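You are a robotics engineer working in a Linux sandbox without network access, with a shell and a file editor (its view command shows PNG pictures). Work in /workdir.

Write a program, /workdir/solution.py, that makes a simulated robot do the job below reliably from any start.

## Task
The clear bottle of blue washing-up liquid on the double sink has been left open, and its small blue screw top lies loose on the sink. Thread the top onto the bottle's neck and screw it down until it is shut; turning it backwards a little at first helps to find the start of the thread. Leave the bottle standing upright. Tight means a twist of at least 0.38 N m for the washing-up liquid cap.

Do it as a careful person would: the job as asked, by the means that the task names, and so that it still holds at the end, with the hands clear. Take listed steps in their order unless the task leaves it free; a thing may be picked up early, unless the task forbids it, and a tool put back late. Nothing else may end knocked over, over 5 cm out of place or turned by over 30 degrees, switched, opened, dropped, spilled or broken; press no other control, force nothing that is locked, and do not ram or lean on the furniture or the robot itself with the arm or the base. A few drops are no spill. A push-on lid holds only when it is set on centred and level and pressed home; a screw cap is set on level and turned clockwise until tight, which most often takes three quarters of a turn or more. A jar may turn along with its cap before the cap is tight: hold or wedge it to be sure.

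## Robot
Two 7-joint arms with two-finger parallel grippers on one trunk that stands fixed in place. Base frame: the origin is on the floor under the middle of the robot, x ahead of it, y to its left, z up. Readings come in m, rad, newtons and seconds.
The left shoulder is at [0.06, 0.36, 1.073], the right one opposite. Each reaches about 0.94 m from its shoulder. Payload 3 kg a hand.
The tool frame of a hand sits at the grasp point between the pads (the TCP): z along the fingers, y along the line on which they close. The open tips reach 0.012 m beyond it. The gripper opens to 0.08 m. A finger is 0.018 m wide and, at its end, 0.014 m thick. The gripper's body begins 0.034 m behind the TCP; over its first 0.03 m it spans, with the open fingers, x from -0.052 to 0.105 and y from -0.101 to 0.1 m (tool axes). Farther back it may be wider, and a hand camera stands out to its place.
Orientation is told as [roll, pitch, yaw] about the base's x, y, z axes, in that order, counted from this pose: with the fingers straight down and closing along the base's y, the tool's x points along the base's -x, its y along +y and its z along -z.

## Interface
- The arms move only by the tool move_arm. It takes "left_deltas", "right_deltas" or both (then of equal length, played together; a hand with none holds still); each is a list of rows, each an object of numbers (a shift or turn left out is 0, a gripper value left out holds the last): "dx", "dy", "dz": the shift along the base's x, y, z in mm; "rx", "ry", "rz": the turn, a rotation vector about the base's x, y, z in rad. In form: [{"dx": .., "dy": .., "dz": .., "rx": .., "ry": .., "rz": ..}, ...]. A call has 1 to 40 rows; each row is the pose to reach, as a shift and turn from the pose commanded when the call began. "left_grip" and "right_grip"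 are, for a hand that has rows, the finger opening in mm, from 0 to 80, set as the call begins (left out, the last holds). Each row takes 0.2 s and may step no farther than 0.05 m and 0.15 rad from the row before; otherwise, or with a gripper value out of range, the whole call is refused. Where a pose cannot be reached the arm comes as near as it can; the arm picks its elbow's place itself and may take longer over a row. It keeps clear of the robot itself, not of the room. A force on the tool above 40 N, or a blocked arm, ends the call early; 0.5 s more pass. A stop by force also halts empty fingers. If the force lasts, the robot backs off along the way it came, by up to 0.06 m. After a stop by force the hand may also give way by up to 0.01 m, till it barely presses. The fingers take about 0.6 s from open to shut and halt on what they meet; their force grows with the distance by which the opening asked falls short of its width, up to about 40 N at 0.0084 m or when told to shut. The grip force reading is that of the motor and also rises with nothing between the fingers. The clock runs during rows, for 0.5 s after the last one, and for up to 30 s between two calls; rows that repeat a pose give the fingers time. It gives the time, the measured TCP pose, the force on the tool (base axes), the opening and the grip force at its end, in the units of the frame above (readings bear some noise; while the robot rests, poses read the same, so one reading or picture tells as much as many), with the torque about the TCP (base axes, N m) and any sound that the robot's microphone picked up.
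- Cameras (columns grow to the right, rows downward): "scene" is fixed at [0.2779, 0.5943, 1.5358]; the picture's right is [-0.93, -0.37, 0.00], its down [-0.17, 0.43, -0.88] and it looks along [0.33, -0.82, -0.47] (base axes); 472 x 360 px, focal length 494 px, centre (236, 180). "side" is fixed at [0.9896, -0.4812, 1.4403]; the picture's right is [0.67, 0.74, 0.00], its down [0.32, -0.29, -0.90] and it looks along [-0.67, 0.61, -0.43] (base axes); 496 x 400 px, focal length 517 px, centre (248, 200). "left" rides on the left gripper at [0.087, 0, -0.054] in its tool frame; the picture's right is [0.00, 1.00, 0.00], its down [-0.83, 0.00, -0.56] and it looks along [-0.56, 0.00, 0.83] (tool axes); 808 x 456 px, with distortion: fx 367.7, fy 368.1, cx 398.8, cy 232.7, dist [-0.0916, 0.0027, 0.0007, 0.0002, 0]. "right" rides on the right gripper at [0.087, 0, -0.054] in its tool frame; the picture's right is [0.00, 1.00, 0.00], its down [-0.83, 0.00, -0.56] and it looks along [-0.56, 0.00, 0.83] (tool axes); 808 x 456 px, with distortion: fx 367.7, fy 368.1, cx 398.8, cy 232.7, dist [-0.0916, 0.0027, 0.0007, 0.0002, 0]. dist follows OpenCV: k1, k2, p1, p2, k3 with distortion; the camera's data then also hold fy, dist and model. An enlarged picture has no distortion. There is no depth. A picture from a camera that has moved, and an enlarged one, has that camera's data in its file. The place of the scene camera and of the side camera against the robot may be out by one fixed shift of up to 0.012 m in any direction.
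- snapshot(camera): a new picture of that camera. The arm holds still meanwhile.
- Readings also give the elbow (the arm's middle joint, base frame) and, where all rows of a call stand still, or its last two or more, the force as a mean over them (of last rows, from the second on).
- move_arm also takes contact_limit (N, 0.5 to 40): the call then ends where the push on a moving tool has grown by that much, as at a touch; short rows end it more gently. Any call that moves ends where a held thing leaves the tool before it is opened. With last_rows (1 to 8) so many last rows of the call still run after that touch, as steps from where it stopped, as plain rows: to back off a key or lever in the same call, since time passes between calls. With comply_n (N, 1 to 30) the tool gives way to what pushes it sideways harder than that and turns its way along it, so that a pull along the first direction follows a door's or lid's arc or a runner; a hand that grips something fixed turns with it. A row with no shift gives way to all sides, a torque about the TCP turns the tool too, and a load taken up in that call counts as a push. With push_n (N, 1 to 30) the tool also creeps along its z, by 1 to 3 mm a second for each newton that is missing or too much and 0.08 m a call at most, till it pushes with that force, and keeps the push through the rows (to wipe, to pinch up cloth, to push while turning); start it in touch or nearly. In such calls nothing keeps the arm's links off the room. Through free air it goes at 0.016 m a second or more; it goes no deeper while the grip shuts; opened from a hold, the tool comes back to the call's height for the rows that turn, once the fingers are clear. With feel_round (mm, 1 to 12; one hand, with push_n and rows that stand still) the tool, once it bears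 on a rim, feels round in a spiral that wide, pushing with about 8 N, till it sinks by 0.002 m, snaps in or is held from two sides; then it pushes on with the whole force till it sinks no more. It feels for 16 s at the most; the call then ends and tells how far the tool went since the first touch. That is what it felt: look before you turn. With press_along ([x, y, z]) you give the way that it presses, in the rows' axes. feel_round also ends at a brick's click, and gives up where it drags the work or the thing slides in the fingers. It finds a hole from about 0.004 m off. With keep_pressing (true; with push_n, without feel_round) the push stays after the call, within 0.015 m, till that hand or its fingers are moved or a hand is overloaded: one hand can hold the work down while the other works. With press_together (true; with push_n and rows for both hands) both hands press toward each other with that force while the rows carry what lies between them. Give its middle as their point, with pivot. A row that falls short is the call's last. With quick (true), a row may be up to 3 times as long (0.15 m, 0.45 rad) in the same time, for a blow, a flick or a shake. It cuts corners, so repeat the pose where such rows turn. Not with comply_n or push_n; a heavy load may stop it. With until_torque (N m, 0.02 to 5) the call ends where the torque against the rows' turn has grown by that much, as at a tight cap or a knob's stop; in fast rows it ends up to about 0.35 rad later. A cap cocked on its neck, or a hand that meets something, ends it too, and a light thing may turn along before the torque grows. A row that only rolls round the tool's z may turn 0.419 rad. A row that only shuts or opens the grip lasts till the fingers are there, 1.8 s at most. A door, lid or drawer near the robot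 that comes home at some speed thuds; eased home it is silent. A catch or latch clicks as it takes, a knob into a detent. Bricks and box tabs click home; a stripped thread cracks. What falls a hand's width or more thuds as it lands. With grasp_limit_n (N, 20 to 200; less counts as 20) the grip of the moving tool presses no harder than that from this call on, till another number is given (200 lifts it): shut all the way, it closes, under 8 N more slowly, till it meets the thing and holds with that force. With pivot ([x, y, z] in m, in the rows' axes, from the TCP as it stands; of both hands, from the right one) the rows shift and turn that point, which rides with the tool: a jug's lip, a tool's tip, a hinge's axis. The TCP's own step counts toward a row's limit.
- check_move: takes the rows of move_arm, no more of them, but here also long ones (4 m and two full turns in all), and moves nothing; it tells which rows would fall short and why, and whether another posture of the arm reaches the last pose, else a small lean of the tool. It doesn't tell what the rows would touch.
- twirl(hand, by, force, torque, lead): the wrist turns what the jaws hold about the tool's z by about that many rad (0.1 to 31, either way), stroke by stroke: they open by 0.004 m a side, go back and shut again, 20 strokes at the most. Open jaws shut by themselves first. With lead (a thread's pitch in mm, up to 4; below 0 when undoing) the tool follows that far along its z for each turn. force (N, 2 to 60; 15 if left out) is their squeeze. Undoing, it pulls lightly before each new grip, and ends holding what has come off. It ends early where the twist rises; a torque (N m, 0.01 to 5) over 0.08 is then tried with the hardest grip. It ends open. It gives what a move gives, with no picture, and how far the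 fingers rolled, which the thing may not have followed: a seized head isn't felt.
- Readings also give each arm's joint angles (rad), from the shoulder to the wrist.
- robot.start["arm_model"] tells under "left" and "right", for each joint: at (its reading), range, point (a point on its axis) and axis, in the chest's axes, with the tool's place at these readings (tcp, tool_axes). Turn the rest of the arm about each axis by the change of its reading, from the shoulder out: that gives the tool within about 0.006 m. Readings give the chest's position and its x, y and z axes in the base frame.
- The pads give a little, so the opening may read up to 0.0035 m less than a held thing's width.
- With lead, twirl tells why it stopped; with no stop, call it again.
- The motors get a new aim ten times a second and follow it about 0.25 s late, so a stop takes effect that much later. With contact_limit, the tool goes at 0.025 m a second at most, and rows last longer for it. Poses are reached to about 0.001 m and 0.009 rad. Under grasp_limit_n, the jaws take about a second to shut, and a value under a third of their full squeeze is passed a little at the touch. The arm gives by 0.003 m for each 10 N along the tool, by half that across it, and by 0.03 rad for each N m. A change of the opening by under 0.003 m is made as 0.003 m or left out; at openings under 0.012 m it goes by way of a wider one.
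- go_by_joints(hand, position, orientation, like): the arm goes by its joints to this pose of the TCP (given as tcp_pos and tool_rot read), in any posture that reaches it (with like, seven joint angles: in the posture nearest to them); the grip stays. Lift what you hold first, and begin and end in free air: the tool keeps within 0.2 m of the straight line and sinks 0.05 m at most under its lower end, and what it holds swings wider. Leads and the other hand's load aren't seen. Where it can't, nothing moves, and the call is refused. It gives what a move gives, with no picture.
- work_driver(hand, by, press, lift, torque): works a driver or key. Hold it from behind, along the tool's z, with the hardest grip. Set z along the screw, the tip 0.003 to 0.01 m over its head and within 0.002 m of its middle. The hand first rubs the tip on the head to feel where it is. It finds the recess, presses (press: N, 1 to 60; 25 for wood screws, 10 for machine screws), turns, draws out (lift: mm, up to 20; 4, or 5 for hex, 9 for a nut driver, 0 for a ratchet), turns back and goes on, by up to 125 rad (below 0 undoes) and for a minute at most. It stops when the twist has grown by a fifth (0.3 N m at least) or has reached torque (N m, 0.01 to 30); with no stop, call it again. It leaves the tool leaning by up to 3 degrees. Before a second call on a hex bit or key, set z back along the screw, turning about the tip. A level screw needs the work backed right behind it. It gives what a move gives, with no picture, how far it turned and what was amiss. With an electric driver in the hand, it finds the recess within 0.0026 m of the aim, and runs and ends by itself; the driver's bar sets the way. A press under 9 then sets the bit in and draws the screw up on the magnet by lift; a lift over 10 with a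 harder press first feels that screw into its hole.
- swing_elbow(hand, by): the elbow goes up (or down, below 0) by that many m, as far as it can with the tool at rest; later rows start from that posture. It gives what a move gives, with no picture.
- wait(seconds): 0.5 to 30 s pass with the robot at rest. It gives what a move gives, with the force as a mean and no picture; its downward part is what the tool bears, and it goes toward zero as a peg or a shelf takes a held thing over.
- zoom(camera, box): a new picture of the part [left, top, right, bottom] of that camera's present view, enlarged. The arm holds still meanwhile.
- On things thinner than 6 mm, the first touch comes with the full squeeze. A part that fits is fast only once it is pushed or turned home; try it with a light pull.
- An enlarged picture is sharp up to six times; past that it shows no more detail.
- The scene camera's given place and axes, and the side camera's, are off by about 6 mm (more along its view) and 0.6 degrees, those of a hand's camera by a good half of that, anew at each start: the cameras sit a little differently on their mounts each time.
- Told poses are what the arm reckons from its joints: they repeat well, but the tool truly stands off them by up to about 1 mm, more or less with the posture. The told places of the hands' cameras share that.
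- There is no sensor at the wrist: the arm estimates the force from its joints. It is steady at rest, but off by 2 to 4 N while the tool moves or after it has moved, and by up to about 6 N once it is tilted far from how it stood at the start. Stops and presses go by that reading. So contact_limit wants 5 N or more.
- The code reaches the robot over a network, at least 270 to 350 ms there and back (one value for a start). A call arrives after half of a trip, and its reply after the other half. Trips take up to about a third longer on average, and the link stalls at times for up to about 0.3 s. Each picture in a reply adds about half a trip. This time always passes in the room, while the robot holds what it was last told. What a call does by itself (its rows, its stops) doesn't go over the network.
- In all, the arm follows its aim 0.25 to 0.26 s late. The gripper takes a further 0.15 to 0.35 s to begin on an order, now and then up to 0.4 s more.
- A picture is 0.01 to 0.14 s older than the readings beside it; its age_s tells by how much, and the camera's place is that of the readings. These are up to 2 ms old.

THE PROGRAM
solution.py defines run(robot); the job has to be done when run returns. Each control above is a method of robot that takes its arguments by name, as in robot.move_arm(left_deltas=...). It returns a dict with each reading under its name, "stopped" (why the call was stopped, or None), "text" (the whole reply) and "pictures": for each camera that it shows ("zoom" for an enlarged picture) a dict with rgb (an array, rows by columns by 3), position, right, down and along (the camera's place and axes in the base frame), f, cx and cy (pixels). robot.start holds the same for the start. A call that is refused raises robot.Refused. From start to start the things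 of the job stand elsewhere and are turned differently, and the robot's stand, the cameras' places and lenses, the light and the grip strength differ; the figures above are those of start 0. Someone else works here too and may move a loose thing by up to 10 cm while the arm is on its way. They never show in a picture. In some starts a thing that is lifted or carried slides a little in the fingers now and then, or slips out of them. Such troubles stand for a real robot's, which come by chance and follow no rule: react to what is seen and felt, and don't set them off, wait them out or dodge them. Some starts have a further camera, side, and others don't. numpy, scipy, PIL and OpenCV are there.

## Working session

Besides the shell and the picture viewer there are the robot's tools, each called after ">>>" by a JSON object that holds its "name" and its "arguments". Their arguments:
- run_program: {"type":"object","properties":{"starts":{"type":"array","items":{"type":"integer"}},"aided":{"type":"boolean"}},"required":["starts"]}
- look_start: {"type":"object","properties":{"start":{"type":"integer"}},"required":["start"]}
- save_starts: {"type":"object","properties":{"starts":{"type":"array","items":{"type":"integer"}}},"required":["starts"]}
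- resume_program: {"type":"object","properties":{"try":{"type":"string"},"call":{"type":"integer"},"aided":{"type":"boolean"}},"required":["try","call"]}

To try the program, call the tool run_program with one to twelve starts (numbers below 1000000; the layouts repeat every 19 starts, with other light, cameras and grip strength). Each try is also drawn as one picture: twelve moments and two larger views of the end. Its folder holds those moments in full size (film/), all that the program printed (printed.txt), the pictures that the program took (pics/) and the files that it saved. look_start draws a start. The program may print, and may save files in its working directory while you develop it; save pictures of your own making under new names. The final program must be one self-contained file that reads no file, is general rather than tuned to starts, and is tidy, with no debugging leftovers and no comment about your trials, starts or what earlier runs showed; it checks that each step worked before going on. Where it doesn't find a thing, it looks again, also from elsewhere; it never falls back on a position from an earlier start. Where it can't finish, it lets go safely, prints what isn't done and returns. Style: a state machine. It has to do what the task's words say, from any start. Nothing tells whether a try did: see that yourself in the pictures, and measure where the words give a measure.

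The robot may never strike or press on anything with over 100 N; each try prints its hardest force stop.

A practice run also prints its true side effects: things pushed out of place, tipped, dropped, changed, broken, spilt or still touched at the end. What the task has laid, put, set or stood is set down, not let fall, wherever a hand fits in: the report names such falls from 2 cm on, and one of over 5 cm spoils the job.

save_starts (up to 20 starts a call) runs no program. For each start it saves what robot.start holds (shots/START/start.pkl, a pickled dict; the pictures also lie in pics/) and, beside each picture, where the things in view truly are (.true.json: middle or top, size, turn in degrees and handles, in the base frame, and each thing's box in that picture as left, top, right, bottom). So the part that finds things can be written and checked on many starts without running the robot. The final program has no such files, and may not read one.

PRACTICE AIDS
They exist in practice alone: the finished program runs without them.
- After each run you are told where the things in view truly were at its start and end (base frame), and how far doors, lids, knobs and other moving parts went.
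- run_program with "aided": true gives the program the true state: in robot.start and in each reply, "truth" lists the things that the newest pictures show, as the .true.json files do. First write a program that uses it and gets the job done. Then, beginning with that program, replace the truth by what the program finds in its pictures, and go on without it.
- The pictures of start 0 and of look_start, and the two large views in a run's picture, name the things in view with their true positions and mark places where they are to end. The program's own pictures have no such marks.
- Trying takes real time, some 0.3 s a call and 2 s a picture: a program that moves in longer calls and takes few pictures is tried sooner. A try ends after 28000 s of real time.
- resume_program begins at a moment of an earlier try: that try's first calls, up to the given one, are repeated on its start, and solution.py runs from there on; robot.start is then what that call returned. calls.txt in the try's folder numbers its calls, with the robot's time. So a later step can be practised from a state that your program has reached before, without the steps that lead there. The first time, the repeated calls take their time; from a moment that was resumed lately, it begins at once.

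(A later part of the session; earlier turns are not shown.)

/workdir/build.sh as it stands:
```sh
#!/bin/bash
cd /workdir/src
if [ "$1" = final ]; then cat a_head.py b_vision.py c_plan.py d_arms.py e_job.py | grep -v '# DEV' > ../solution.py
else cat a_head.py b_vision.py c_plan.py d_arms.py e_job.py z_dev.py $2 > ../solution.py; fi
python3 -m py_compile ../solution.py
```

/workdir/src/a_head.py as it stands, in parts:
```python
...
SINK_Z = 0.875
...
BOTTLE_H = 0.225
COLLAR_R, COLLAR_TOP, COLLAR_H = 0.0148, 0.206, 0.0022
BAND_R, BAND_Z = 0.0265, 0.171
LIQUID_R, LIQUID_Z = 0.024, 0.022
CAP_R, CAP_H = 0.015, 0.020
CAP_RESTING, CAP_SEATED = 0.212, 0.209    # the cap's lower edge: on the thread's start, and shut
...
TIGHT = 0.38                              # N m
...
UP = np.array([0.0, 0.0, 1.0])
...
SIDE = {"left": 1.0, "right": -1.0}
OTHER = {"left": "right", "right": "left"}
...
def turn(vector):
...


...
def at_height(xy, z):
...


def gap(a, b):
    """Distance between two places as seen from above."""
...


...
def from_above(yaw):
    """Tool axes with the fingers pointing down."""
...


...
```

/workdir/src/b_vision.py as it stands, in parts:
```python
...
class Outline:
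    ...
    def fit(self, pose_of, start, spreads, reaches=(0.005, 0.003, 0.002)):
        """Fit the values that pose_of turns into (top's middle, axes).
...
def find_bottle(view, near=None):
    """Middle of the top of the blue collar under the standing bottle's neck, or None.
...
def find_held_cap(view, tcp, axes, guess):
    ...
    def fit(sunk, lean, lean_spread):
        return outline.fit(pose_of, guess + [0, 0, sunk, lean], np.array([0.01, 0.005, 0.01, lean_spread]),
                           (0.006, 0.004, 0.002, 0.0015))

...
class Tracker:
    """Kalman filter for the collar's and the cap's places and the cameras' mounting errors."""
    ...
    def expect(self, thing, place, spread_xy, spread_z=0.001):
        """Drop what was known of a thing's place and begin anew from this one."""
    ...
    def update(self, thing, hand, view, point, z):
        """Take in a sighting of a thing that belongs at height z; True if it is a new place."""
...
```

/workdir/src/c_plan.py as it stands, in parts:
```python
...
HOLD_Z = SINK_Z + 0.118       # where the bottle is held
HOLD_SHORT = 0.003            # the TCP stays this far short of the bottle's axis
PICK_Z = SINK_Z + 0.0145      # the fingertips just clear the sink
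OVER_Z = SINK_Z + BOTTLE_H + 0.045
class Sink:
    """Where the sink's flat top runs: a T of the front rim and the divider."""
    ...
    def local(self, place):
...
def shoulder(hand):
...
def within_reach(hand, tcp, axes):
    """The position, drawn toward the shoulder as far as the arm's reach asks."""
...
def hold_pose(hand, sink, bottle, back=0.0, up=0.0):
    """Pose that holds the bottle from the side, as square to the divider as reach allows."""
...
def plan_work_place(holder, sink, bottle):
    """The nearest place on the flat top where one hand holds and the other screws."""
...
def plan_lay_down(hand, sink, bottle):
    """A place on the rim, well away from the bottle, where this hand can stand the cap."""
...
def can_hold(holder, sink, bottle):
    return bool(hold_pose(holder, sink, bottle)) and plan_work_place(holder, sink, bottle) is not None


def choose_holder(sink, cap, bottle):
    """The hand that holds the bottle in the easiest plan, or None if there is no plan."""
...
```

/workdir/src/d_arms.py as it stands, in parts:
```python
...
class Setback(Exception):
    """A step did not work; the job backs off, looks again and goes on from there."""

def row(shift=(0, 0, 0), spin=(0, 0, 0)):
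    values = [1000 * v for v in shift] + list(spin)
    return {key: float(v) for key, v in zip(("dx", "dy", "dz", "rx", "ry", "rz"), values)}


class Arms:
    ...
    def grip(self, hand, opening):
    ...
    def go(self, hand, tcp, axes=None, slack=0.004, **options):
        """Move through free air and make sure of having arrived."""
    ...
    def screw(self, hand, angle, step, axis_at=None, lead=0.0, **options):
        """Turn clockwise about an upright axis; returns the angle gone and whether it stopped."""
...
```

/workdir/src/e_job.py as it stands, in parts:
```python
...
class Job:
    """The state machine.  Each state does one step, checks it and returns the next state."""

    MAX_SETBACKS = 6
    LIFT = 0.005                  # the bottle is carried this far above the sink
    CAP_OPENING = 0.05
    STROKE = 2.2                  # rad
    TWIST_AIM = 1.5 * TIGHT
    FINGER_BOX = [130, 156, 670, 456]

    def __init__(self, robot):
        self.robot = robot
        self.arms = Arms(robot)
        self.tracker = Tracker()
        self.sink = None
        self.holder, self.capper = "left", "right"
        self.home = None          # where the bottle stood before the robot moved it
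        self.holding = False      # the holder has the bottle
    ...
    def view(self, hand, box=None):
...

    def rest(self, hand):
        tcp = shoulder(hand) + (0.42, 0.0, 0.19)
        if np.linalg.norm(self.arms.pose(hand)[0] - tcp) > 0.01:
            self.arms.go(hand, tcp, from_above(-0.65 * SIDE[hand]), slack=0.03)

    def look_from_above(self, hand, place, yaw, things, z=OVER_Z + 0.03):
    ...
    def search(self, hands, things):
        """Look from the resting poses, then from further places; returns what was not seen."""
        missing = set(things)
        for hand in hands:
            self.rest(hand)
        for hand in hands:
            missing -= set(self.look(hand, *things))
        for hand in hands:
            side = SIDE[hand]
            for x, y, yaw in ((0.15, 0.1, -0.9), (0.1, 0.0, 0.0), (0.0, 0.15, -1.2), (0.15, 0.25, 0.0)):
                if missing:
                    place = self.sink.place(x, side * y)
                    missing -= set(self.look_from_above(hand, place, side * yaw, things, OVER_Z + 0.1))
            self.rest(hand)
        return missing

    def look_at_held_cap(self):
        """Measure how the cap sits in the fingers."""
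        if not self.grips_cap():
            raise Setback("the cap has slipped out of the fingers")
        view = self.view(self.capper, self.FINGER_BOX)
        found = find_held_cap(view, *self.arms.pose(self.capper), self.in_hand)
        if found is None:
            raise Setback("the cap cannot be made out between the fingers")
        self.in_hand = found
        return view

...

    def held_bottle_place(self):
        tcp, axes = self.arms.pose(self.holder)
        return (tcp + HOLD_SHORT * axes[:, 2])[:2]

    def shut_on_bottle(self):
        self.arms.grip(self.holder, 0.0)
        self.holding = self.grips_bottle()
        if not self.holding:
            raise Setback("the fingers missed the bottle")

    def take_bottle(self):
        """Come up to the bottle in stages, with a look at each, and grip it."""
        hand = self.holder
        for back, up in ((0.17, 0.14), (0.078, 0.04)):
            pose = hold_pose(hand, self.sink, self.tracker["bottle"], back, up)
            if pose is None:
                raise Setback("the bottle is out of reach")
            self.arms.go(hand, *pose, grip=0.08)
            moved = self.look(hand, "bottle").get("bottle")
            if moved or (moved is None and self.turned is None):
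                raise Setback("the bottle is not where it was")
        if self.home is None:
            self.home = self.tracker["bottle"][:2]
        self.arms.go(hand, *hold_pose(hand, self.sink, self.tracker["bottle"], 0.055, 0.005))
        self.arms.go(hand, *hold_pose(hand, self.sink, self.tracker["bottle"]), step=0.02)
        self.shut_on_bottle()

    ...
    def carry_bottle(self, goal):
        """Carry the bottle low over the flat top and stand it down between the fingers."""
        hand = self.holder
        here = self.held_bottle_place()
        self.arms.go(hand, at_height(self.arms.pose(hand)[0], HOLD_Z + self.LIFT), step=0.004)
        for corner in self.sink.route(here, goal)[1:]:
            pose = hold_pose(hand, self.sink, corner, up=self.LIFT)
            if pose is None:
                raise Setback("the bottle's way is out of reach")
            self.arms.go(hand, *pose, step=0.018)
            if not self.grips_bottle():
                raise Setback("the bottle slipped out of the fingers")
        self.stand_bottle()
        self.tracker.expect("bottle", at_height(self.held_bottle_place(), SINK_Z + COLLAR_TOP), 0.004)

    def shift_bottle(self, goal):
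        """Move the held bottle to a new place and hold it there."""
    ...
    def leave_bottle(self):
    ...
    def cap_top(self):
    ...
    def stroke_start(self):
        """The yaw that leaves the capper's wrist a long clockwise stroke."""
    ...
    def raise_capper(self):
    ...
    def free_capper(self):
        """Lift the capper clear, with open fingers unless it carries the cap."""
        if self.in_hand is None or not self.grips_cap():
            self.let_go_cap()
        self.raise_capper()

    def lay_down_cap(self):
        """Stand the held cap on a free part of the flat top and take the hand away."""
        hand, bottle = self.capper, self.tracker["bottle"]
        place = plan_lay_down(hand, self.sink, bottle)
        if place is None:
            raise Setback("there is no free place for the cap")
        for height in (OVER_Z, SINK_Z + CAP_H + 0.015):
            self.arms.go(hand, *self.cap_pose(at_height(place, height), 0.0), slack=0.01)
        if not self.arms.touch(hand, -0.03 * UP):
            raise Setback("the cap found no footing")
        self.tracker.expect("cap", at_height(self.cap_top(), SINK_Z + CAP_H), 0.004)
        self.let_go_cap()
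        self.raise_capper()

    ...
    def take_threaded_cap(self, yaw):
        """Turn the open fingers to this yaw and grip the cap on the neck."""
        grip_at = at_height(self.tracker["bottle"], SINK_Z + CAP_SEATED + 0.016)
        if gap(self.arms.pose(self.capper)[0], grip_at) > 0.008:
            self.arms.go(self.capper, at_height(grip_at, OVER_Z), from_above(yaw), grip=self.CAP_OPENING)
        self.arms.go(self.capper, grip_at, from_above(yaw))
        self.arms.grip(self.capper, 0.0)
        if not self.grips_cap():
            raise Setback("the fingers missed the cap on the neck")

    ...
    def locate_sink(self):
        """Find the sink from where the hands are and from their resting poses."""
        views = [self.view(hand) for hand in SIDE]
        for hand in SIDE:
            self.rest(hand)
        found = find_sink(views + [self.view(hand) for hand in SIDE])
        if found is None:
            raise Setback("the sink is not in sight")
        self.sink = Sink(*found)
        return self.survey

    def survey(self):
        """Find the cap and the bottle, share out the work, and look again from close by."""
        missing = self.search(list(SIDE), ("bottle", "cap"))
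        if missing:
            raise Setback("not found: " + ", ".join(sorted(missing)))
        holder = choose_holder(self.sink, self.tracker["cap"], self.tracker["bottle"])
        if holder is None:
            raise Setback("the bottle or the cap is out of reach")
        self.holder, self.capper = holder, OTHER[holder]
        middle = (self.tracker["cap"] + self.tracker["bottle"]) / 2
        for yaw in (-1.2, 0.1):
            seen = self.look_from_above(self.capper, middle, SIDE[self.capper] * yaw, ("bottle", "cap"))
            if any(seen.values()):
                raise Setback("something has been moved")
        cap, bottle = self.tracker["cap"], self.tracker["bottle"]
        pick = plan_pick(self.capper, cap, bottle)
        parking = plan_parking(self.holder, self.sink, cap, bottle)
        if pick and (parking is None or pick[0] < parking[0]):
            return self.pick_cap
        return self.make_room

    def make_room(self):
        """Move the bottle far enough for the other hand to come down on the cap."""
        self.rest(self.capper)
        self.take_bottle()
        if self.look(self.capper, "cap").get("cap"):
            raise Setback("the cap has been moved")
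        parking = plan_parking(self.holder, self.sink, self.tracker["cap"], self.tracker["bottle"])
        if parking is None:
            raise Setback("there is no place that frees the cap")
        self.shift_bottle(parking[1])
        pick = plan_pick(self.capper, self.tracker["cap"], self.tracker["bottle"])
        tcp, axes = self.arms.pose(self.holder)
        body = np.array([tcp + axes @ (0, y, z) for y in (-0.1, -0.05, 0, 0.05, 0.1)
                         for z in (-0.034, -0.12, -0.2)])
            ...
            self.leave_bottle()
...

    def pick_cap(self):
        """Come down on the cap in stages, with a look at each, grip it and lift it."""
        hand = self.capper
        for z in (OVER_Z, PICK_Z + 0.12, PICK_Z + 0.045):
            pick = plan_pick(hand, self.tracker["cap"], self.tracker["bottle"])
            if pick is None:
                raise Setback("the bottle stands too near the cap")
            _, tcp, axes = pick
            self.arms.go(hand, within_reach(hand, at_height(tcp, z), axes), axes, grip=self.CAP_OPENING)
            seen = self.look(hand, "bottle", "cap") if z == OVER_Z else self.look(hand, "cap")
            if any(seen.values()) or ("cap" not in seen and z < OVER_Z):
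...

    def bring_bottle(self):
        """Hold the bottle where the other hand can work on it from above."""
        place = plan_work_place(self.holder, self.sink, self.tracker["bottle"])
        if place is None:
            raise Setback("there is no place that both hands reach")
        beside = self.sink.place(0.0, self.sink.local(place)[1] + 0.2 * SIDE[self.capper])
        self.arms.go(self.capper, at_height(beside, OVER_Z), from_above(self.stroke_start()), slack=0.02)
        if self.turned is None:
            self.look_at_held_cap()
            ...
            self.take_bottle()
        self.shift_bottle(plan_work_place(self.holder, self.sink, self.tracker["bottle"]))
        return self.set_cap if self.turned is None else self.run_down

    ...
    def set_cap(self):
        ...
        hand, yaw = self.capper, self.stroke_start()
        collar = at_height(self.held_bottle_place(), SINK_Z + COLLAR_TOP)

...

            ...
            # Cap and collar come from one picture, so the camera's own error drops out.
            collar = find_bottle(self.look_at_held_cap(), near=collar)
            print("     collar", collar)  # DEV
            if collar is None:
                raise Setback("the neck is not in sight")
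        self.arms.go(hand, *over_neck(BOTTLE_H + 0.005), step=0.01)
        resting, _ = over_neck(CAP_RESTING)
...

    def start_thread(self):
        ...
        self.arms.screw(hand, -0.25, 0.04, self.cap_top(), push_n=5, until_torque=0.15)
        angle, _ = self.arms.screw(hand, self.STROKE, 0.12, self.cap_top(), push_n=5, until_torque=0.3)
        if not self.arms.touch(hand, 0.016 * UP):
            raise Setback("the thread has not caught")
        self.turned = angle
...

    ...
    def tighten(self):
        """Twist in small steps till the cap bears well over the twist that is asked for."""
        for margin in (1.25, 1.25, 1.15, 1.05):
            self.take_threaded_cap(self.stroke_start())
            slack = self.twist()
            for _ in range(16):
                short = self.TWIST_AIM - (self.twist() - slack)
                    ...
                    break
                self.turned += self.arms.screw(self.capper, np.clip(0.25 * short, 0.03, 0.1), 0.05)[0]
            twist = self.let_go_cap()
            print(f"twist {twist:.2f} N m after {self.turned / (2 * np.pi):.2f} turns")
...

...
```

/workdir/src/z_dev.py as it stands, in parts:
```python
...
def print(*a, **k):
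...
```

```bash
cd /workdir && cat > dev/t_tw.py <<'EOF'
import re,glob,sys,numpy as np
for f in sorted(sum([glob.glob('/workdir/runs/%s_*/log.txt'%a) for a in sys.argv[1:]],[])):
    t=open(f).read()
    if 'state: tighten' not in t: continue
    L=t.split('state: tighten')[1].split('state: check')[0].split('\n')
    out=[];cur=None
    for l in L:
        m=re.match(r'\s+#\d+ [\d.]+ move ([lr]) (\{.*?\}) \[[^\]]*\] \[([^\]]*)\] w[\d.]+ g([\d.]+) Fz\S+ Tz(\S+),(\S+) ',l)
        if not m: continue
        yaw=eval(m[3])[2]; a,b=float(m[5]),float(m[6]); cap,hold=(b,a) if m[1]=='r' else (a,b)
        if "'grip': 0.0" in m[2]: cur=[(yaw,cap,hold)]; g=m[4]
        elif "'grip': 50" in m[2] and cur:
            y0,c0,h0=cur[0]
            out.append(f'g{g} '+' '.join(f'{y0-y:.2f}:{((c-c0)-(h-h0))/2:.2f}' for y,c,h in cur[1:])+f' | drop {cur[-1][1]-cap:.2f}/{hold-cur[-1][2]:.2f}'); cur=None
        elif cur: cur.append((yaw,cap,hold))
    print(f.split('/')[3][4:],' || '.join(out))
EOF
python3 dev/t_tw.py 013 014
```

```text
start100 g32.4 0.09:0.35 0.14:0.50 0.17:0.42 0.20:0.59 | drop 0.47/0.60
start101 g29.8 0.08:0.56 | drop 0.52/0.35 || g29.9 0.08:0.54 0.11:0.50 0.13:0.56 | drop 0.76/0.69
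start102 g44.9 0.08:0.41 0.12:0.48 0.15:0.51 0.18:0.55 0.21:0.62 | drop 0.55/0.51
start103 g32.1 0.08:0.56 | drop 0.47/0.65
start104 g28.4 0.09:0.16 0.19:0.43 0.22:0.37 0.26:0.52 0.29:0.59 | drop 0.46/0.55
start105 g38.2 0.08:0.45 0.11:0.47 0.15:0.47 0.17:0.52 0.20:0.68 | drop 0.54/0.49
start106 g31.4 0.09:0.27 0.16:0.45 0.19:0.47 0.22:0.51 0.25:0.55 0.28:0.57 | drop 0.61/0.61
start107 g33.2 0.09:0.43 0.12:0.47 0.15:0.52 0.18:0.61 | drop 0.56/0.59
start108 g27.5 0.09:0.33 0.15:0.41 0.19:0.50 0.22:0.53 0.24:0.54 0.27:0.59 | drop 0.63/0.42
start109 g41.1 0.09:0.39 0.13:0.46 0.16:0.48 0.19:0.52 0.22:0.57 | drop 0.53/0.32 || g41.2 0.08:0.48 0.11:0.51 0.14:0.59 | drop 0.80/0.59
start110 g31.9 0.09:0.29 0.16:0.43 0.19:0.48 0.22:0.49 0.24:0.54 0.28:0.52 0.31:0.58 | drop 0.61/0.64
start111 g39.1 0.09:0.49 0.11:0.55 0.14:0.57 | drop 0.61/0.40
start1201 g42.0 0.08:0.57 | drop 0.66/0.56
start123456 g32.8 0.09:0.21 0.17:0.37 0.22:0.47 0.25:0.54 0.28:0.60 | drop 0.58/0.60
start17843 g31.1 0.08:0.48 0.11:0.59 | drop 0.78/0.55
start250007 g33.6 0.09:0.66 | drop 0.70/0.58
start333338 g39.7 0.09:0.54 0.11:0.55 | drop 0.48/0.55
start40904 g37.1 0.08:0.28 0.16:0.45 0.19:0.42 0.22:0.49 0.25:0.48 0.28:0.49 0.31:0.56 | drop 0.64/0.53
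start471109 g43.9 0.09:0.30 0.15:0.39 0.19:0.44 0.22:0.52 0.25:0.54 0.28:0.60 | drop 0.64/0.80
start5322 g42.2 0.09:0.34 0.14:0.41 0.18:0.46 0.21:0.49 0.24:0.54 0.28:0.56 | drop 0.69/0.54
start600010 g43.0 0.09:0.46 0.11:0.52 0.14:0.57 | drop 0.54/0.42
start777771 g33.4 0.09:0.31 0.15:0.48 0.18:0.54 0.21:0.52 0.24:0.58 | drop 0.49/0.47
start88125 g27.7 0.09:0.23 0.17:0.39 0.21:0.41 0.25:0.51 0.28:0.48 0.31:0.40 0.35:0.44 0.39:0.55 | drop 0.72/0.53
start912342 g36.1 0.09:0.33 0.15:0.43 0.18:0.52 0.21:0.48 0.23:0.59 | drop 0.47/0.61
```

```bash
cd /workdir && cp -r src src_v13 && python3 - <<'EOF'
import re
def sub(f,a,b,n=1):
    s=open('src/'+f).read(); assert s.count(a)>=1,(f,a); assert n==0 or s.count(a)==n,(f,a,s.count(a))
    open('src/'+f,'w').write(s.replace(a,b))
sub('a_head.py','COLLAR_R, COLLAR_TOP, COLLAR_H = 0.0148,','COLLAR_R, COLLAR_TOP, COLLAR_H = 0.0147,')
sub('a_head.py','CAP_R, CAP_H = 0.015, 0.020','CAP_R, CAP_H = 0.0147, 0.0195')
sub('b_vision.py','''        return outline.fit(pose_of, guess + [0, 0, sunk, lean], np.array([0.01, 0.005, 0.01, lean_spread]),
                           (0.006, 0.004, 0.002, 0.0015))''','''        spreads = np.array([0.01, 0.005, 0.01, lean_spread])
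        return outline.fit(pose_of, guess + [0, 0, sunk, lean], spreads,
                           reaches=(0.006, 0.004, 0.002, 0.0015))''')
sub('c_plan.py','''    return bool(hold_pose(holder, sink, bottle)) and plan_work_place(holder, sink, bottle) is not None
''','''    return (hold_pose(holder, sink, bottle) is not None and
            plan_work_place(holder, sink, bottle) is not None)
''')
sub('d_arms.py','''def row(shift''','''def need(found, complaint):
    """Pass on what a look or a plan has found; a setback if it found nothing."""
    if found is None:
        raise Setback(complaint)
    return found


def row(shift''')
f='e_job.py'
sub(f,'MAX_SETBACKS = 6','MAX_SETBACKS = 8')
sub(f,'TWIST_AIM = 1.5 * TIGHT','TWIST_AIM = 1.7 * TIGHT')
sub(f,'''    FINGER_BOX = [130, 156, 670, 456]
''','''    FINGER_BOX = [130, 156, 670, 456]     # the part of a hand's picture that shows its fingers
    LOOKOUTS = ((0.15, 0.1, -0.9), (0.1, 0.0, 0.0), (0.0, 0.15, -1.2), (0.15, 0.25, 0.0))
''')
sub(f,'''    def rest(self, hand):
        tcp = shoulder(hand) + (0.42, 0.0, 0.19)
        if np.linalg.norm(self.arms.pose(hand)[0] - tcp) > 0.01:
            self.arms.go(hand, tcp, from_above(-0.65 * SIDE[hand]), slack=0.03)
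''','''    def rest(self, hand, inward=0.65):
        """Hold a hand high and out of the way, turned so that its camera overlooks the sink."""
        pose = shoulder(hand) + (0.42, 0.0, 0.19), from_above(-inward * SIDE[hand])
        if not all(np.allclose(a, b, atol=0.02) for a, b in zip(pose, self.arms.pose(hand))):
            self.arms.go(hand, *pose, slack=0.03)
''')
sub(f,'''            side = SIDE[hand]
            for x, y, yaw in ((0.15, 0.1, -0.9), (0.1, 0.0, 0.0), (0.0, 0.15, -1.2), (0.15, 0.25, 0.0)):
                if missing:
                    place = self.sink.place(x, side * y)
                    missing -= set(self.look_from_above(hand, place, side * yaw, things, OVER_Z + 0.1))
''','''            for x, y, yaw in np.array(self.LOOKOUTS) * (1, SIDE[hand], SIDE[hand]):
                if missing:
                    place = self.sink.place(x, y)
                    missing -= set(self.look_from_above(hand, place, yaw, things, OVER_Z + 0.1))
''')
sub(f,'''        if found is None:
            raise Setback("the cap cannot be made out between the fingers")
        self.in_hand = found
''','''        self.in_hand = need(found, "the cap cannot be made out between the fingers")
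''')
sub(f,'''    def shut_on_bottle(self):''','''    def holder_pose(self, place, back=0.0, up=0.0):
        pose = hold_pose(self.holder, self.sink, place, back, up)
        return need(pose, "the bottle's place is out of reach")

    def work_place(self):
        place = plan_work_place(self.holder, self.sink, self.tracker["bottle"])
        return need(place, "there is no place that both hands reach")

    def shut_on_bottle(self):''')
sub(f,'''            pose = hold_pose(hand, self.sink, self.tracker["bottle"], back, up)
            if pose is None:
                raise Setback("the bottle is out of reach")
            self.arms.go(hand, *pose, grip=0.08)
''','''            self.arms.go(hand, *self.holder_pose(self.tracker["bottle"], back, up), grip=0.08)
''')
sub(f,'''        self.arms.go(hand, *hold_pose(hand, self.sink, self.tracker["bottle"], 0.055, 0.005))
        self.arms.go(hand, *hold_pose(hand, self.sink, self.tracker["bottle"]), step=0.02)
''','''        self.arms.go(hand, *self.holder_pose(self.tracker["bottle"], 0.055, 0.005))
        self.arms.go(hand, *self.holder_pose(self.tracker["bottle"]), step=0.02)
''')
sub(f,'''            pose = hold_pose(hand, self.sink, corner, up=self.LIFT)
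            if pose is None:
                raise Setback("the bottle's way is out of reach")
            self.arms.go(hand, *pose, step=0.018)
''','''            self.arms.go(hand, *self.holder_pose(corner, up=self.LIFT), step=0.018)
''')
sub(f,'''        self.tracker.expect("bottle", at_height(self.held_bottle_place(), SINK_Z + COLLAR_TOP), 0.004)
''','''        self.tracker.expect("bottle", self.held_collar(), 0.004)
''')
sub(f,'''    def held_bottle_place(self):
        tcp, axes = self.arms.pose(self.holder)
        return (tcp + HOLD_SHORT * axes[:, 2])[:2]
''','''    def held_collar(self):
        tcp, axes = self.arms.pose(self.holder)
        return at_height(tcp + HOLD_SHORT * axes[:, 2], SINK_Z + COLLAR_TOP)
''')
sub(f,'collar = at_height(self.held_bottle_place(), SINK_Z + COLLAR_TOP)','collar = self.held_collar()')
sub(f,'self.held_bottle_place()','self.held_collar()',0)
sub(f,'''        hand, bottle = self.capper, self.tracker["bottle"]
        place = plan_lay_down(hand, self.sink, bottle)
        if place is None:
            raise Setback("there is no free place for the cap")
''','''        hand = self.capper
        place = need(plan_lay_down(hand, self.sink, self.tracker["bottle"]),
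                     "there is no free place for the cap")
''')
sub(f,'''        grip_at = at_height(self.tracker["bottle"], SINK_Z + CAP_SEATED + 0.016)
        if gap(self.arms.pose(self.capper)[0], grip_at) > 0.008:
            self.arms.go(self.capper, at_height(grip_at, OVER_Z), from_above(yaw), grip=self.CAP_OPENING)
        self.arms.go(self.capper, grip_at, from_above(yaw))
        self.arms.grip(self.capper, 0.0)
''','''        hand, axes = self.capper, from_above(yaw)
        tcp = at_height(self.tracker["bottle"], SINK_Z + CAP_SEATED + 0.016)
        if gap(self.arms.pose(hand)[0], tcp) > 0.008:
            self.arms.go(hand, at_height(tcp, OVER_Z), axes, grip=self.CAP_OPENING)
        self.arms.go(hand, tcp, axes)
        self.arms.grip(hand, 0.0)
''')
sub(f,'''        for hand in SIDE:
            self.rest(hand)
        found = find_sink(views + [self.view(hand) for hand in SIDE])
        if found is None:
            raise Setback("the sink is not in sight")
        self.sink = Sink(*found)
        return self.survey
''','''        for inward in (0.65, 0.2, 1.1):
            for hand in SIDE:
                self.rest(hand, inward)
            views += [self.view(hand) for hand in SIDE]
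            found = find_sink(views)
            if found is not None:
                self.sink = Sink(*found)
                return self.survey
        raise Setback("the sink is not in sight")
''')
sub(f,'''        missing = self.search(list(SIDE), ("bottle", "cap"))
''','''        things = ("bottle", "cap")
        missing = self.search(list(SIDE), things)
''')
sub(f,'''        holder = choose_holder(self.sink, self.tracker["cap"], self.tracker["bottle"])
        if holder is None:
            raise Setback("the bottle or the cap is out of reach")
        self.holder, self.capper = holder, OTHER[holder]
''','''        self.holder = need(choose_holder(self.sink, self.tracker["cap"], self.tracker["bottle"]),
                           "the bottle or the cap is out of reach")
        self.capper = OTHER[self.holder]
''')
sub(f,'SIDE[self.capper] * yaw, ("bottle", "cap"))','SIDE[self.capper] * yaw, things)')
sub(f,'''        if parking is None:
            raise Setback("there is no place that frees the cap")
        self.shift_bottle(parking[1])
''','''        self.shift_bottle(need(parking, "there is no place that frees the cap")[1])
''')
sub(f,'''            if pick is None:
                raise Setback("the bottle stands too near the cap")
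            _, tcp, axes = pick
            self.arms.go(hand, within_reach(hand, at_height(tcp, z), axes), axes, grip=self.CAP_OPENING)
''','''            _, tcp, axes = need(pick, "the bottle stands too near the cap")
            above = within_reach(hand, at_height(tcp, z), axes)
            self.arms.go(hand, above, axes, grip=self.CAP_OPENING)
''')
sub(f,'''        place = plan_work_place(self.holder, self.sink, self.tracker["bottle"])
        if place is None:
            raise Setback("there is no place that both hands reach")
        beside = self.sink.place(0.0, self.sink.local(place)[1] + 0.2 * SIDE[self.capper])
        self.arms.go(self.capper, at_height(beside, OVER_Z), from_above(self.stroke_start()), slack=0.02)
''','''        along_rim = self.sink.local(self.work_place())[1] + 0.2 * SIDE[self.capper]
        beside = at_height(self.sink.place(0.0, along_rim), OVER_Z)
        self.arms.go(self.capper, beside, from_above(self.stroke_start()), slack=0.02)
''')
sub(f,'self.shift_bottle(plan_work_place(self.holder, self.sink, self.tracker["bottle"]))','self.shift_bottle(self.work_place())')
sub(f,'''            collar = find_bottle(self.look_at_held_cap(), near=collar)
            print("     collar", collar)  # DEV
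            if collar is None:
                raise Setback("the neck is not in sight")
''','''            view = self.look_at_held_cap()
            collar = need(find_bottle(view, near=collar), "the neck is not in sight")
            print("     collar", collar)  # DEV
''')
sub(f,'''        angle, _ = self.arms.screw(hand, self.STROKE, 0.12, self.cap_top(), push_n=5, until_torque=0.3)
''','''        angle, _ = self.arms.screw(hand, self.STROKE, 0.12, self.cap_top(),
                                   push_n=5, until_torque=0.3)
''')
sub(f,'''        for margin in (1.25, 1.25, 1.15, 1.05):''','''        for margin in (1.35, 1.25, 1.15, 1.1):''')
sub(f,'for _ in range(16):','for _ in range(8):')
sub(f,'''                self.turned += self.arms.screw(self.capper, np.clip(0.25 * short, 0.03, 0.1), 0.05)[0]
''','''                angle, _ = self.arms.screw(self.capper, np.clip(0.25 * short, 0.035, 0.1), 0.05)
                self.turned += angle
''')
sub(f,'''        self.raise_capper()
        collar = find_capped_bottle(self.view(self.capper, self.FINGER_BOX))
        print("collar at", collar)  # DEV
        if collar is not None and collar[2] > SINK_Z + COLLAR_TOP + 0.006:
            return self.unscrew
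        self.tight = True
        return self.put_back
''','''        self.raise_capper()
        for _ in range(3):
            collar = find_capped_bottle(self.view(self.capper, self.FINGER_BOX))
            print("collar at", collar)  # DEV
            if collar is not None:
                self.tight = collar[2] < SINK_Z + COLLAR_TOP + 0.006
                return self.put_back if self.tight else self.unscrew
            tcp, axes = self.arms.pose(self.capper)
            self.arms.go(self.capper, tcp + 0.015 * UP, turn(-0.6 * UP) @ axes)
        raise Setback("the cap is not seen on the neck")
''')
EOF
cat > src/z_fault.py <<'EOF'

# ---- fault injection, development only
import os
def _claim():
    for name in FAULTS:
        try:
            os.close(os.open('/tmp/fault_%s_%s' % (BATCH, name), os.O_CREAT | os.O_EXCL)); return name
        except FileExistsError: pass
    return 'none'
_done = set()
def _once(tag):
    if tag in _done: return False
    _done.add(tag); return True
def _before(name, fn):
    old = getattr(Job, name)
    def new(self, *a, **k):
        r = fn(self)
        return r if r is not None else old(self, *a, **k)
    new.__name__ = name; setattr(Job, name, new)
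def _shift(job, thing, dx, dy):
    job.tracker.state[Tracker.SLOTS[thing]][:2] += (dx, dy)
def _install(F):
    g = globals()
    if 'sliplow' in F:
        def f(j):
            if j.in_hand is not None and _once('sl'):
                h = j.capper; j.arms.go(h, j.arms.pose(h)[0] + 0.03 * UP); j.arms.grip(h, 0.04); j.arms.grip(h, 0.0)
        _before('raise_capper', f)
    if 'sliphigh' in F:
        def f(j):
            if _once('sh'): j.arms.grip(j.capper, 0.04); j.arms.grip(j.capper, 0.0); Job.MAX_SETBACKS = 2
        _before('look_at_held_cap', f)
    if 'bottleslip' in F:
        def f(j):
            if j.holding and j.arms.pose(j.holder)[0][2] > HOLD_Z + 0.003 and _once('bs%d' % j.tight): return False
        _before('grips_bottle', f)
    if 'mover' in F:
        _before('pick_cap', lambda j: _shift(j, 'cap', -0.05, 0.0) if _once('mc') else None)
        _before('take_bottle', lambda j: _shift(j, 'bottle', -0.09, 0.0) if _once('mb') else None)
    if 'regrip' in F:
        old = Job.look_at_held_cap
        def new(j):
            v = old(j)
            if _once('rg'): Job._keep = j.in_hand[2]; j.in_hand[2] = 0.0031
            return v
        Job.look_at_held_cap = new
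    if 'unscrew' in F:
        def f(j):
            if _once('us'): j.raise_capper(); return j.unscrew
        _before('check_cap', f)
    if 'nothread' in F:
        def f(j):
            if _once('nt'): raise Setback('injected: thread')
        _before('start_thread', f)
    if 'lean' in F:
        oldr = g['reaches']
        def reaches(hand, tcp, axes):
            return oldr(hand, tcp, axes) and not (tcp[2] < PICK_Z + 0.06 and axes[2, 2] < -0.97)
        g['reaches'] = reaches
    if 'blind' in F:
        ofs, ofc, ocb = g['find_sink'], g['find_cap'], g['find_capped_bottle']; n = [0, 0, 0]
        def find_sink(v):
            n[0] += 1; r = ofs(v); print('sink', r, find_sink.score); return r if n[0] > 2 else None
        def find_cap(*a):
            n[1] += 1; r = ofc(*a); print('   cap', r); return r if n[1] > 9 else None
        def find_capped_bottle(v):
            n[2] += 1; r = ocb(v); print('capped', r); return r if n[2] > 2 else None
        g.update(find_sink=find_sink, find_cap=find_cap, find_capped_bottle=find_capped_bottle)
    if 'giveset' in F:
        def f(j): Job.MAX_SETBACKS = 1; raise Setback('injected: thread')
        _before('start_thread', f)
    if 'givetight' in F:
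        def f(j): Job.MAX_SETBACKS = 1; raise Setback('injected: tight')
        _before('tighten', f)
    if 'far' in F or 'rim' in F:
        def f(j):
            if _once('pre'):
                j.search(list(SIDE), ('bottle', 'cap'))
                j.holder = 'left' if j.sink.place(0, 0)[1] > 0 else 'right'; j.capper = OTHER[j.holder]
                j.take_bottle(); l = j.sink.local(j.tracker['bottle'])
                j.carry_bottle(j.sink.place(l[0] + 0.09, 0) if l[0] > 0.1 else j.sink.place(0, l[1] + np.sign(l[1]) * 0.09))
                j.leave_bottle(); j.rest(j.holder); j.home = None; j.tracker = Tracker()
        _before('survey', f)
_run2 = run
def run(robot):
    F = _claim(); print('FAULT', F, os.getcwd()); _install(F); _run2(robot)
EOF
cat > /tmp/sel.py <<'EOF'
BATCH='a'
FAULTS=['sliplow','sliphigh','bottleslip','mover','regrip','unscrew','nothread','lean','blind','giveset','givetight','far']
EOF
cat /tmp/sel.py src/z_fault.py > src/z_sel.py; ./build.sh dev z_sel.py; ./build.sh final; awk 'length>100{print FILENAME": "FNR": "length}' solution.py; python3 -m pyflakes solution.py 2>&1 | head; ./build.sh dev z_sel.py
```

```text
python3.13: No module named pyflakes
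```

>>> {"name": "run_program", "arguments": {"starts": [2,3,4,5,6,7,8,9,10,12,14,22], "aided": true}}

```text
start 2: the program ran to its end; ended at 192 s after 94 calls; force stops 0; side effects: none; picture: runs/015_start2/film.png
truly, at the start (base frame, m): washing-up liquid middle [0.75, 0.07, 0.987], turned 180.0 degrees
truly, at the end (base frame, m): washing-up liquid middle [0.75, 0.07, 0.987], turned 179.0 degrees; washing-up liquid cap middle [0.75, 0.07, 1.094], turned 9.0 degrees
truly, parts that move: near sink tap knob turns from 0 (shut) to 90 (open) degrees: 0 at the start, 0 to 0 on the way, 0 at the end; near sink tap spout turns from -70 (shut) to 70 (open) degrees: -48 at the start, -48 to -48 on the way, -48 at the end
FAULT regrip /workdir/runs/015_start2
SUNK [-0.1  0.1 -0.6]
twist 0.63 N m after 0.76 turns
collar at [0.6173 0.0637 1.0813]
done: the cap is tight and the bottle stands upright

start 3: the program ran to its end; ended at 159 s after 83 calls; force stops 0; side effects: none; picture: runs/015_start3/film.png
truly, at the start (base frame, m): washing-up liquid middle [0.749, -0.03, 0.987], turned 180.0 degrees; washing-up liquid cap middle [0.65, -0.03, 0.885], turned 180.0 degrees
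truly, at the end (base frame, m): washing-up liquid middle [0.749, -0.033, 0.987], turned -179.0 degrees
truly, parts that move: near sink tap knob turns from 0 (shut) to 90 (open) degrees: 0 at the start, 0 to 0 on the way, 0 at the end; far sink tap knob turns from 0 (shut) to 90 (open) degrees: 0 at the start, 0 to 0 on the way, 0 at the end; near sink tap spout turns from -70 (shut) to 70 (open) degrees: -48 at the start, -48 to -48 on the way, -48 at the end
FAULT nothread /workdir/runs/015_start3
SUNK [ 0.1 -0.7 -1.3]
setback: injected: thread
SUNK [ 0.4 -0.5 -0.8]
twist 0.57 N m after 0.73 turns
collar at [ 0.6716 -0.0283  1.0826]
done: the cap is tight and the bottle stands upright

start 4: the program ran to its end; ended at 279 s after 125 calls; force stops 0; side effects: none; picture: runs/015_start4/film.png
truly, at the start (base frame, m): washing-up liquid middle [0.553, 0.036, 0.987], turned 95.0 degrees
truly, at the end (base frame, m): washing-up liquid middle [0.553, 0.03, 0.987], turned 88.0 degrees; washing-up liquid cap middle [0.553, 0.03, 1.094], turned 77.0 degrees
truly, parts that move: near sink tap spout turns from -70 (shut) to 70 (open) degrees: -48 at the start, -48 to -48 on the way, -48 at the end; near sink tap knob turns from 0 (shut) to 90 (open) degrees: 0 at the start, 0 to 0 on the way, 0 at the end
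FAULT unscrew /workdir/runs/015_start4
SUNK [ 0.3  0.1 -1.7]
twist 0.48 N m after 0.76 turns
twist 0.65 N m after 0.78 turns
setback: the cap sat cocked on the thread
SUNK [ 0.4 -0.   1.4]
twist 0.48 N m after 0.76 turns
twist 0.73 N m after 0.79 turns
collar at [ 0.5427 -0.065   1.0825]
done: the cap is tight and the bottle stands upright

start 5: the program ran to its end; ended at 190 s after 103 calls; force stops 0; side effects: none; picture: runs/015_start5/film.png
truly, at the start (base frame, m): washing-up liquid middle [0.746, -0.03, 0.987], turned 180.0 degrees; washing-up liquid cap middle [0.65, -0.03, 0.885], turned -180.0 degrees
truly, at the end (base frame, m): washing-up liquid middle [0.746, -0.03, 0.987], turned -180.0 degrees
truly, parts that move: near sink tap knob turns from 0 (shut) to 90 (open) degrees: 0 at the start, 0 to 0 on the way, 0 at the end; near sink tap spout turns from -70 (shut) to 70 (open) degrees: -48 at the start, -48 to -48 on the way, -48 at the end
FAULT sliplow /workdir/runs/015_start5
setback: the cap has slipped out of the fingers
SUNK [ 0.1 -0.3 -0.9]
twist 0.38 N m after 0.76 turns
twist 0.74 N m after 0.78 turns
collar at [ 0.6807 -0.0326  1.0821]
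done: the cap is tight and the bottle stands upright

start 6: the program did not end by itself; ended at 10684 s after 5753 calls; force stops 0; side effects: none; picture: runs/015_start6/film.png
truly, at the start (base frame, m): washing-up liquid middle [0.801, -0.03, 0.987], turned 180.0 degrees
truly, at the end (base frame, m): washing-up liquid middle [0.832, -0.033, 0.987], turned -170.0 degrees; washing-up liquid cap middle [0.599, -0.032, 0.885], turned 157.0 degrees
truly, parts that move: near sink tap knob turns from 0 (shut) to 90 (open) degrees: 0 at the start, 0 to 0 on the way, 0 at the end; near sink tap spout turns from -70 (shut) to 70 (open) degrees: -48 at the start, -48 to -48 on the way, -48 at the end
FAULT lean /workdir/runs/015_start6

start 7: the program ran to its end; ended at 189 s after 101 calls; force stops 0; side effects: none; picture: runs/015_start7/film.png
truly, at the start (base frame, m): washing-up liquid middle [0.755, 0.02, 0.987], turned 180.0 degrees; washing-up liquid cap middle [0.65, 0.02, 0.885], turned 180.0 degrees
truly, at the end (base frame, m): washing-up liquid middle [0.755, 0.019, 0.987], turned -180.0 degrees
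truly, parts that move: near sink tap knob turns from 0 (shut) to 90 (open) degrees: 0 at the start, 0 to 0 on the way, 0 at the end; near sink tap spout turns from -70 (shut) to 70 (open) degrees: -48 at the start, -48 to -48 on the way, -48 at the end
FAULT mover /workdir/runs/015_start7
setback: something has been moved
setback: the bottle is not where it was
SUNK [-0.6 -0.5 -0.8]
twist 0.02 N m after 0.68 turns
twist 0.66 N m after 0.73 turns
collar at [0.6476 0.0189 1.083 ]
done: the cap is tight and the bottle stands upright

start 8: the program ran to its end; ended at 155 s after 80 calls; force stops 0; side effects: none; picture: runs/015_start8/film.png
truly, at the start (base frame, m): washing-up liquid middle [0.804, 0.019, 0.987], turned 75.0 degrees; near sink tap spout middle [1.014, 0.235, 1.288], turned to -48.0 degrees (shut -70.0, open 70.0); near sink tap knob middle [1.004, 0.19, 1.13], turned to 0.0 degrees (shut 0.0, open 90.0); washing-up liquid cap middle [0.65, 0.02, 0.885], turned 180.0 degrees
truly, at the end (base frame, m): washing-up liquid middle [0.804, 0.018, 0.987], turned 75.0 degrees
truly, parts that move: near sink tap spout turns from -70 (shut) to 70 (open) degrees: -48 at the start, -48 to -48 on the way, -48 at the end; near sink tap knob turns from 0 (shut) to 90 (open) degrees: 0 at the start, 0 to 0 on the way, 0 at the end
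FAULT bottleslip /workdir/runs/015_start8
setback: the bottle slipped out of the fingers
SUNK [-0.2  0.2  0.5]
twist 0.41 N m after 0.77 turns
twist 0.59 N m after 0.79 turns
collar at [0.6495 0.0199 1.0851]
setback: the bottle slipped out of the fingers
done: the cap is tight and the bottle stands upright

start 9: the program ran to its end; ended at 148 s after 76 calls; force stops 0; side effects: none; picture: runs/015_start9/film.png
truly, at the start (base frame, m): washing-up liquid middle [0.746, 0.07, 0.987], turned 180.0 degrees; far sink tap spout middle [0.994, -0.263, 1.362], turned to 0.0 degrees (shut -70.0, open 70.0)
truly, at the end (base frame, m): washing-up liquid middle [0.742, 0.069, 0.987], turned -180.0 degrees; washing-up liquid cap middle [0.742, 0.069, 1.094], turned 18.0 degrees
truly, parts that move: far sink tap spout turns from -70 (shut) to 70 (open) degrees: 0 at the start, 0 to 0 on the way, 0 at the end; near sink tap knob turns from 0 (shut) to 90 (open) degrees: 0 at the start, 0 to 0 on the way, 0 at the end; far sink tap knob turns from 0 (shut) to 90 (open) degrees: 0 at the start, 0 to 0 on the way, 0 at the end; near sink tap spout turns from -70 (shut) to 70 (open) degrees: -48 at the start, -48 to -48 on the way, -48 at the end
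FAULT givetight /workdir/runs/015_start9
SUNK [ 0.2  0.7 -0.9]
setback: injected: tight
setback: injected: tight
not done: the cap is on the thread but not tight

start 10: the program ran to its end; ended at 223 s after 110 calls; force stops 0; side effects: none; picture: runs/015_start10/film.png
truly, at the start (base frame, m): washing-up liquid middle [0.541, 0.117, 0.987], turned 79.0 degrees; washing-up liquid cap middle [0.65, 0.02, 0.885], turned 180.0 degrees; far sink tap knob middle [1.004, -0.313, 1.204], turned to 0.0 degrees (shut 0.0, open 90.0); far sink tap spout middle [0.994, -0.313, 1.362], turned to 0.0 degrees (shut -70.0, open 70.0)
truly, at the end (base frame, m): washing-up liquid middle [0.541, 0.116, 0.987], turned 77.0 degrees; washing-up liquid cap middle [0.541, 0.116, 1.093], turned 92.0 degrees
truly, parts that move: far sink tap knob turns from 0 (shut) to 90 (open) degrees: 0 at the start, 0 to 0 on the way, 0 at the end; far sink tap spout turns from -70 (shut) to 70 (open) degrees: 0 at the start, 0 to 0 on the way, 0 at the end; near sink tap knob turns from 0 (shut) to 90 (open) degrees: 0 at the start, 0 to 0 on the way, 0 at the end; near sink tap spout turns from -70 (shut) to 70 (open) degrees: -48 at the start, -48 to -48 on the way, -48 at the end
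FAULT sliphigh /workdir/runs/015_start10
setback: the cap has slipped out of the fingers
SUNK [ 0.1 -0.2 -1.5]
twist 0.64 N m after 0.77 turns
collar at [0.5512 0.1429 1.0815]
done: the cap is tight and the bottle stands upright

start 12: the program ran to its end; ended at 205 s after 96 calls; force stops 0; side effects: none; picture: runs/015_start12/film.png
truly, at the start (base frame, m): washing-up liquid middle [0.812, 0.017, 0.987], turned 87.0 degrees; washing-up liquid cap middle [0.65, 0.02, 0.885], turned 180.0 degrees; near sink tap spout middle [1.014, 0.235, 1.288], turned to -48.0 degrees (shut -70.0, open 70.0)
truly, at the end (base frame, m): washing-up liquid middle [0.904, 0.015, 0.987], turned 117.0 degrees
truly, parts that move: near sink tap spout turns from -70 (shut) to 70 (open) degrees: -48 at the start, -48 to -48 on the way, -48 at the end; near sink tap knob turns from 0 (shut) to 90 (open) degrees: 0 at the start, 0 to 0 on the way, 0 at the end
FAULT far /workdir/runs/015_start12
SUNK [-0.4 -0.2 -0.6]
twist 0.66 N m after 0.73 turns
collar at [0.6467 0.0157 1.083 ]
done: the cap is tight and the bottle stands upright

start 14: the program ran to its end; ended at 256 s after 126 calls; force stops 0; side effects: none; picture: runs/015_start14/film.png
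truly, at the start (base frame, m): washing-up liquid middle [0.716, 0.014, 0.987], turned 178.0 degrees
truly, at the end (base frame, m): washing-up liquid middle [0.716, 0.013, 0.987], turned 178.0 degrees
truly, parts that move: near sink tap knob turns from 0 (shut) to 90 (open) degrees: 0 at the start, 0 to 0 on the way, 0 at the end; near sink tap spout turns from -70 (shut) to 70 (open) degrees: -48 at the start, -48 to -48 on the way, -48 at the end
FAULT blind /workdir/runs/015_start14
sink (array([0.548, 0.016]), np.float64(0.0)) 0.38639688
sink (array([0.548, 0.016]), np.float64(0.0)) 0.3647688
sink (array([0.548, 0.016]), np.float64(0.0)) 0.35626853
SUNK [-0.3 -0.  -0.4]
twist 0.61 N m after 0.76 turns
capped [0.6475 0.0158 1.0824]
collar at None
capped [0.6479 0.0157 1.0821]
collar at None
capped [0.6472 0.0161 1.0828]
collar at [0.6472 0.0161 1.0828]
capped [0.7157 0.0168 1.0829]
done: the cap is tight and the bottle stands upright

start 22: the program ran to its end; ended at 128 s after 70 calls; force stops 0; side effects: none; picture: runs/015_start22/film.png
truly, at the start (base frame, m): washing-up liquid middle [0.749, -0.03, 0.987], turned 180.0 degrees
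truly, at the end (base frame, m): washing-up liquid middle [0.749, -0.03, 0.987], turned 180.0 degrees; washing-up liquid cap middle [0.553, -0.171, 0.885], turned -180.0 degrees
truly, parts that move: near sink tap knob turns from 0 (shut) to 90 (open) degrees: 0 at the start, 0 to 0 on the way, 0 at the end; far sink tap knob turns from 0 (shut) to 90 (open) degrees: 0 at the start, 0 to 0 on the way, 0 at the end; near sink tap spout turns from -70 (shut) to 70 (open) degrees: -48 at the start, -48 to -48 on the way, -48 at the end
FAULT giveset /workdir/runs/015_start22
SUNK [ 0.2 -0.3 -0.8]
setback: injected: thread
SUNK [-0.3  0.2 -1. ]
setback: injected: thread
not done: the cap is not on the bottle
```

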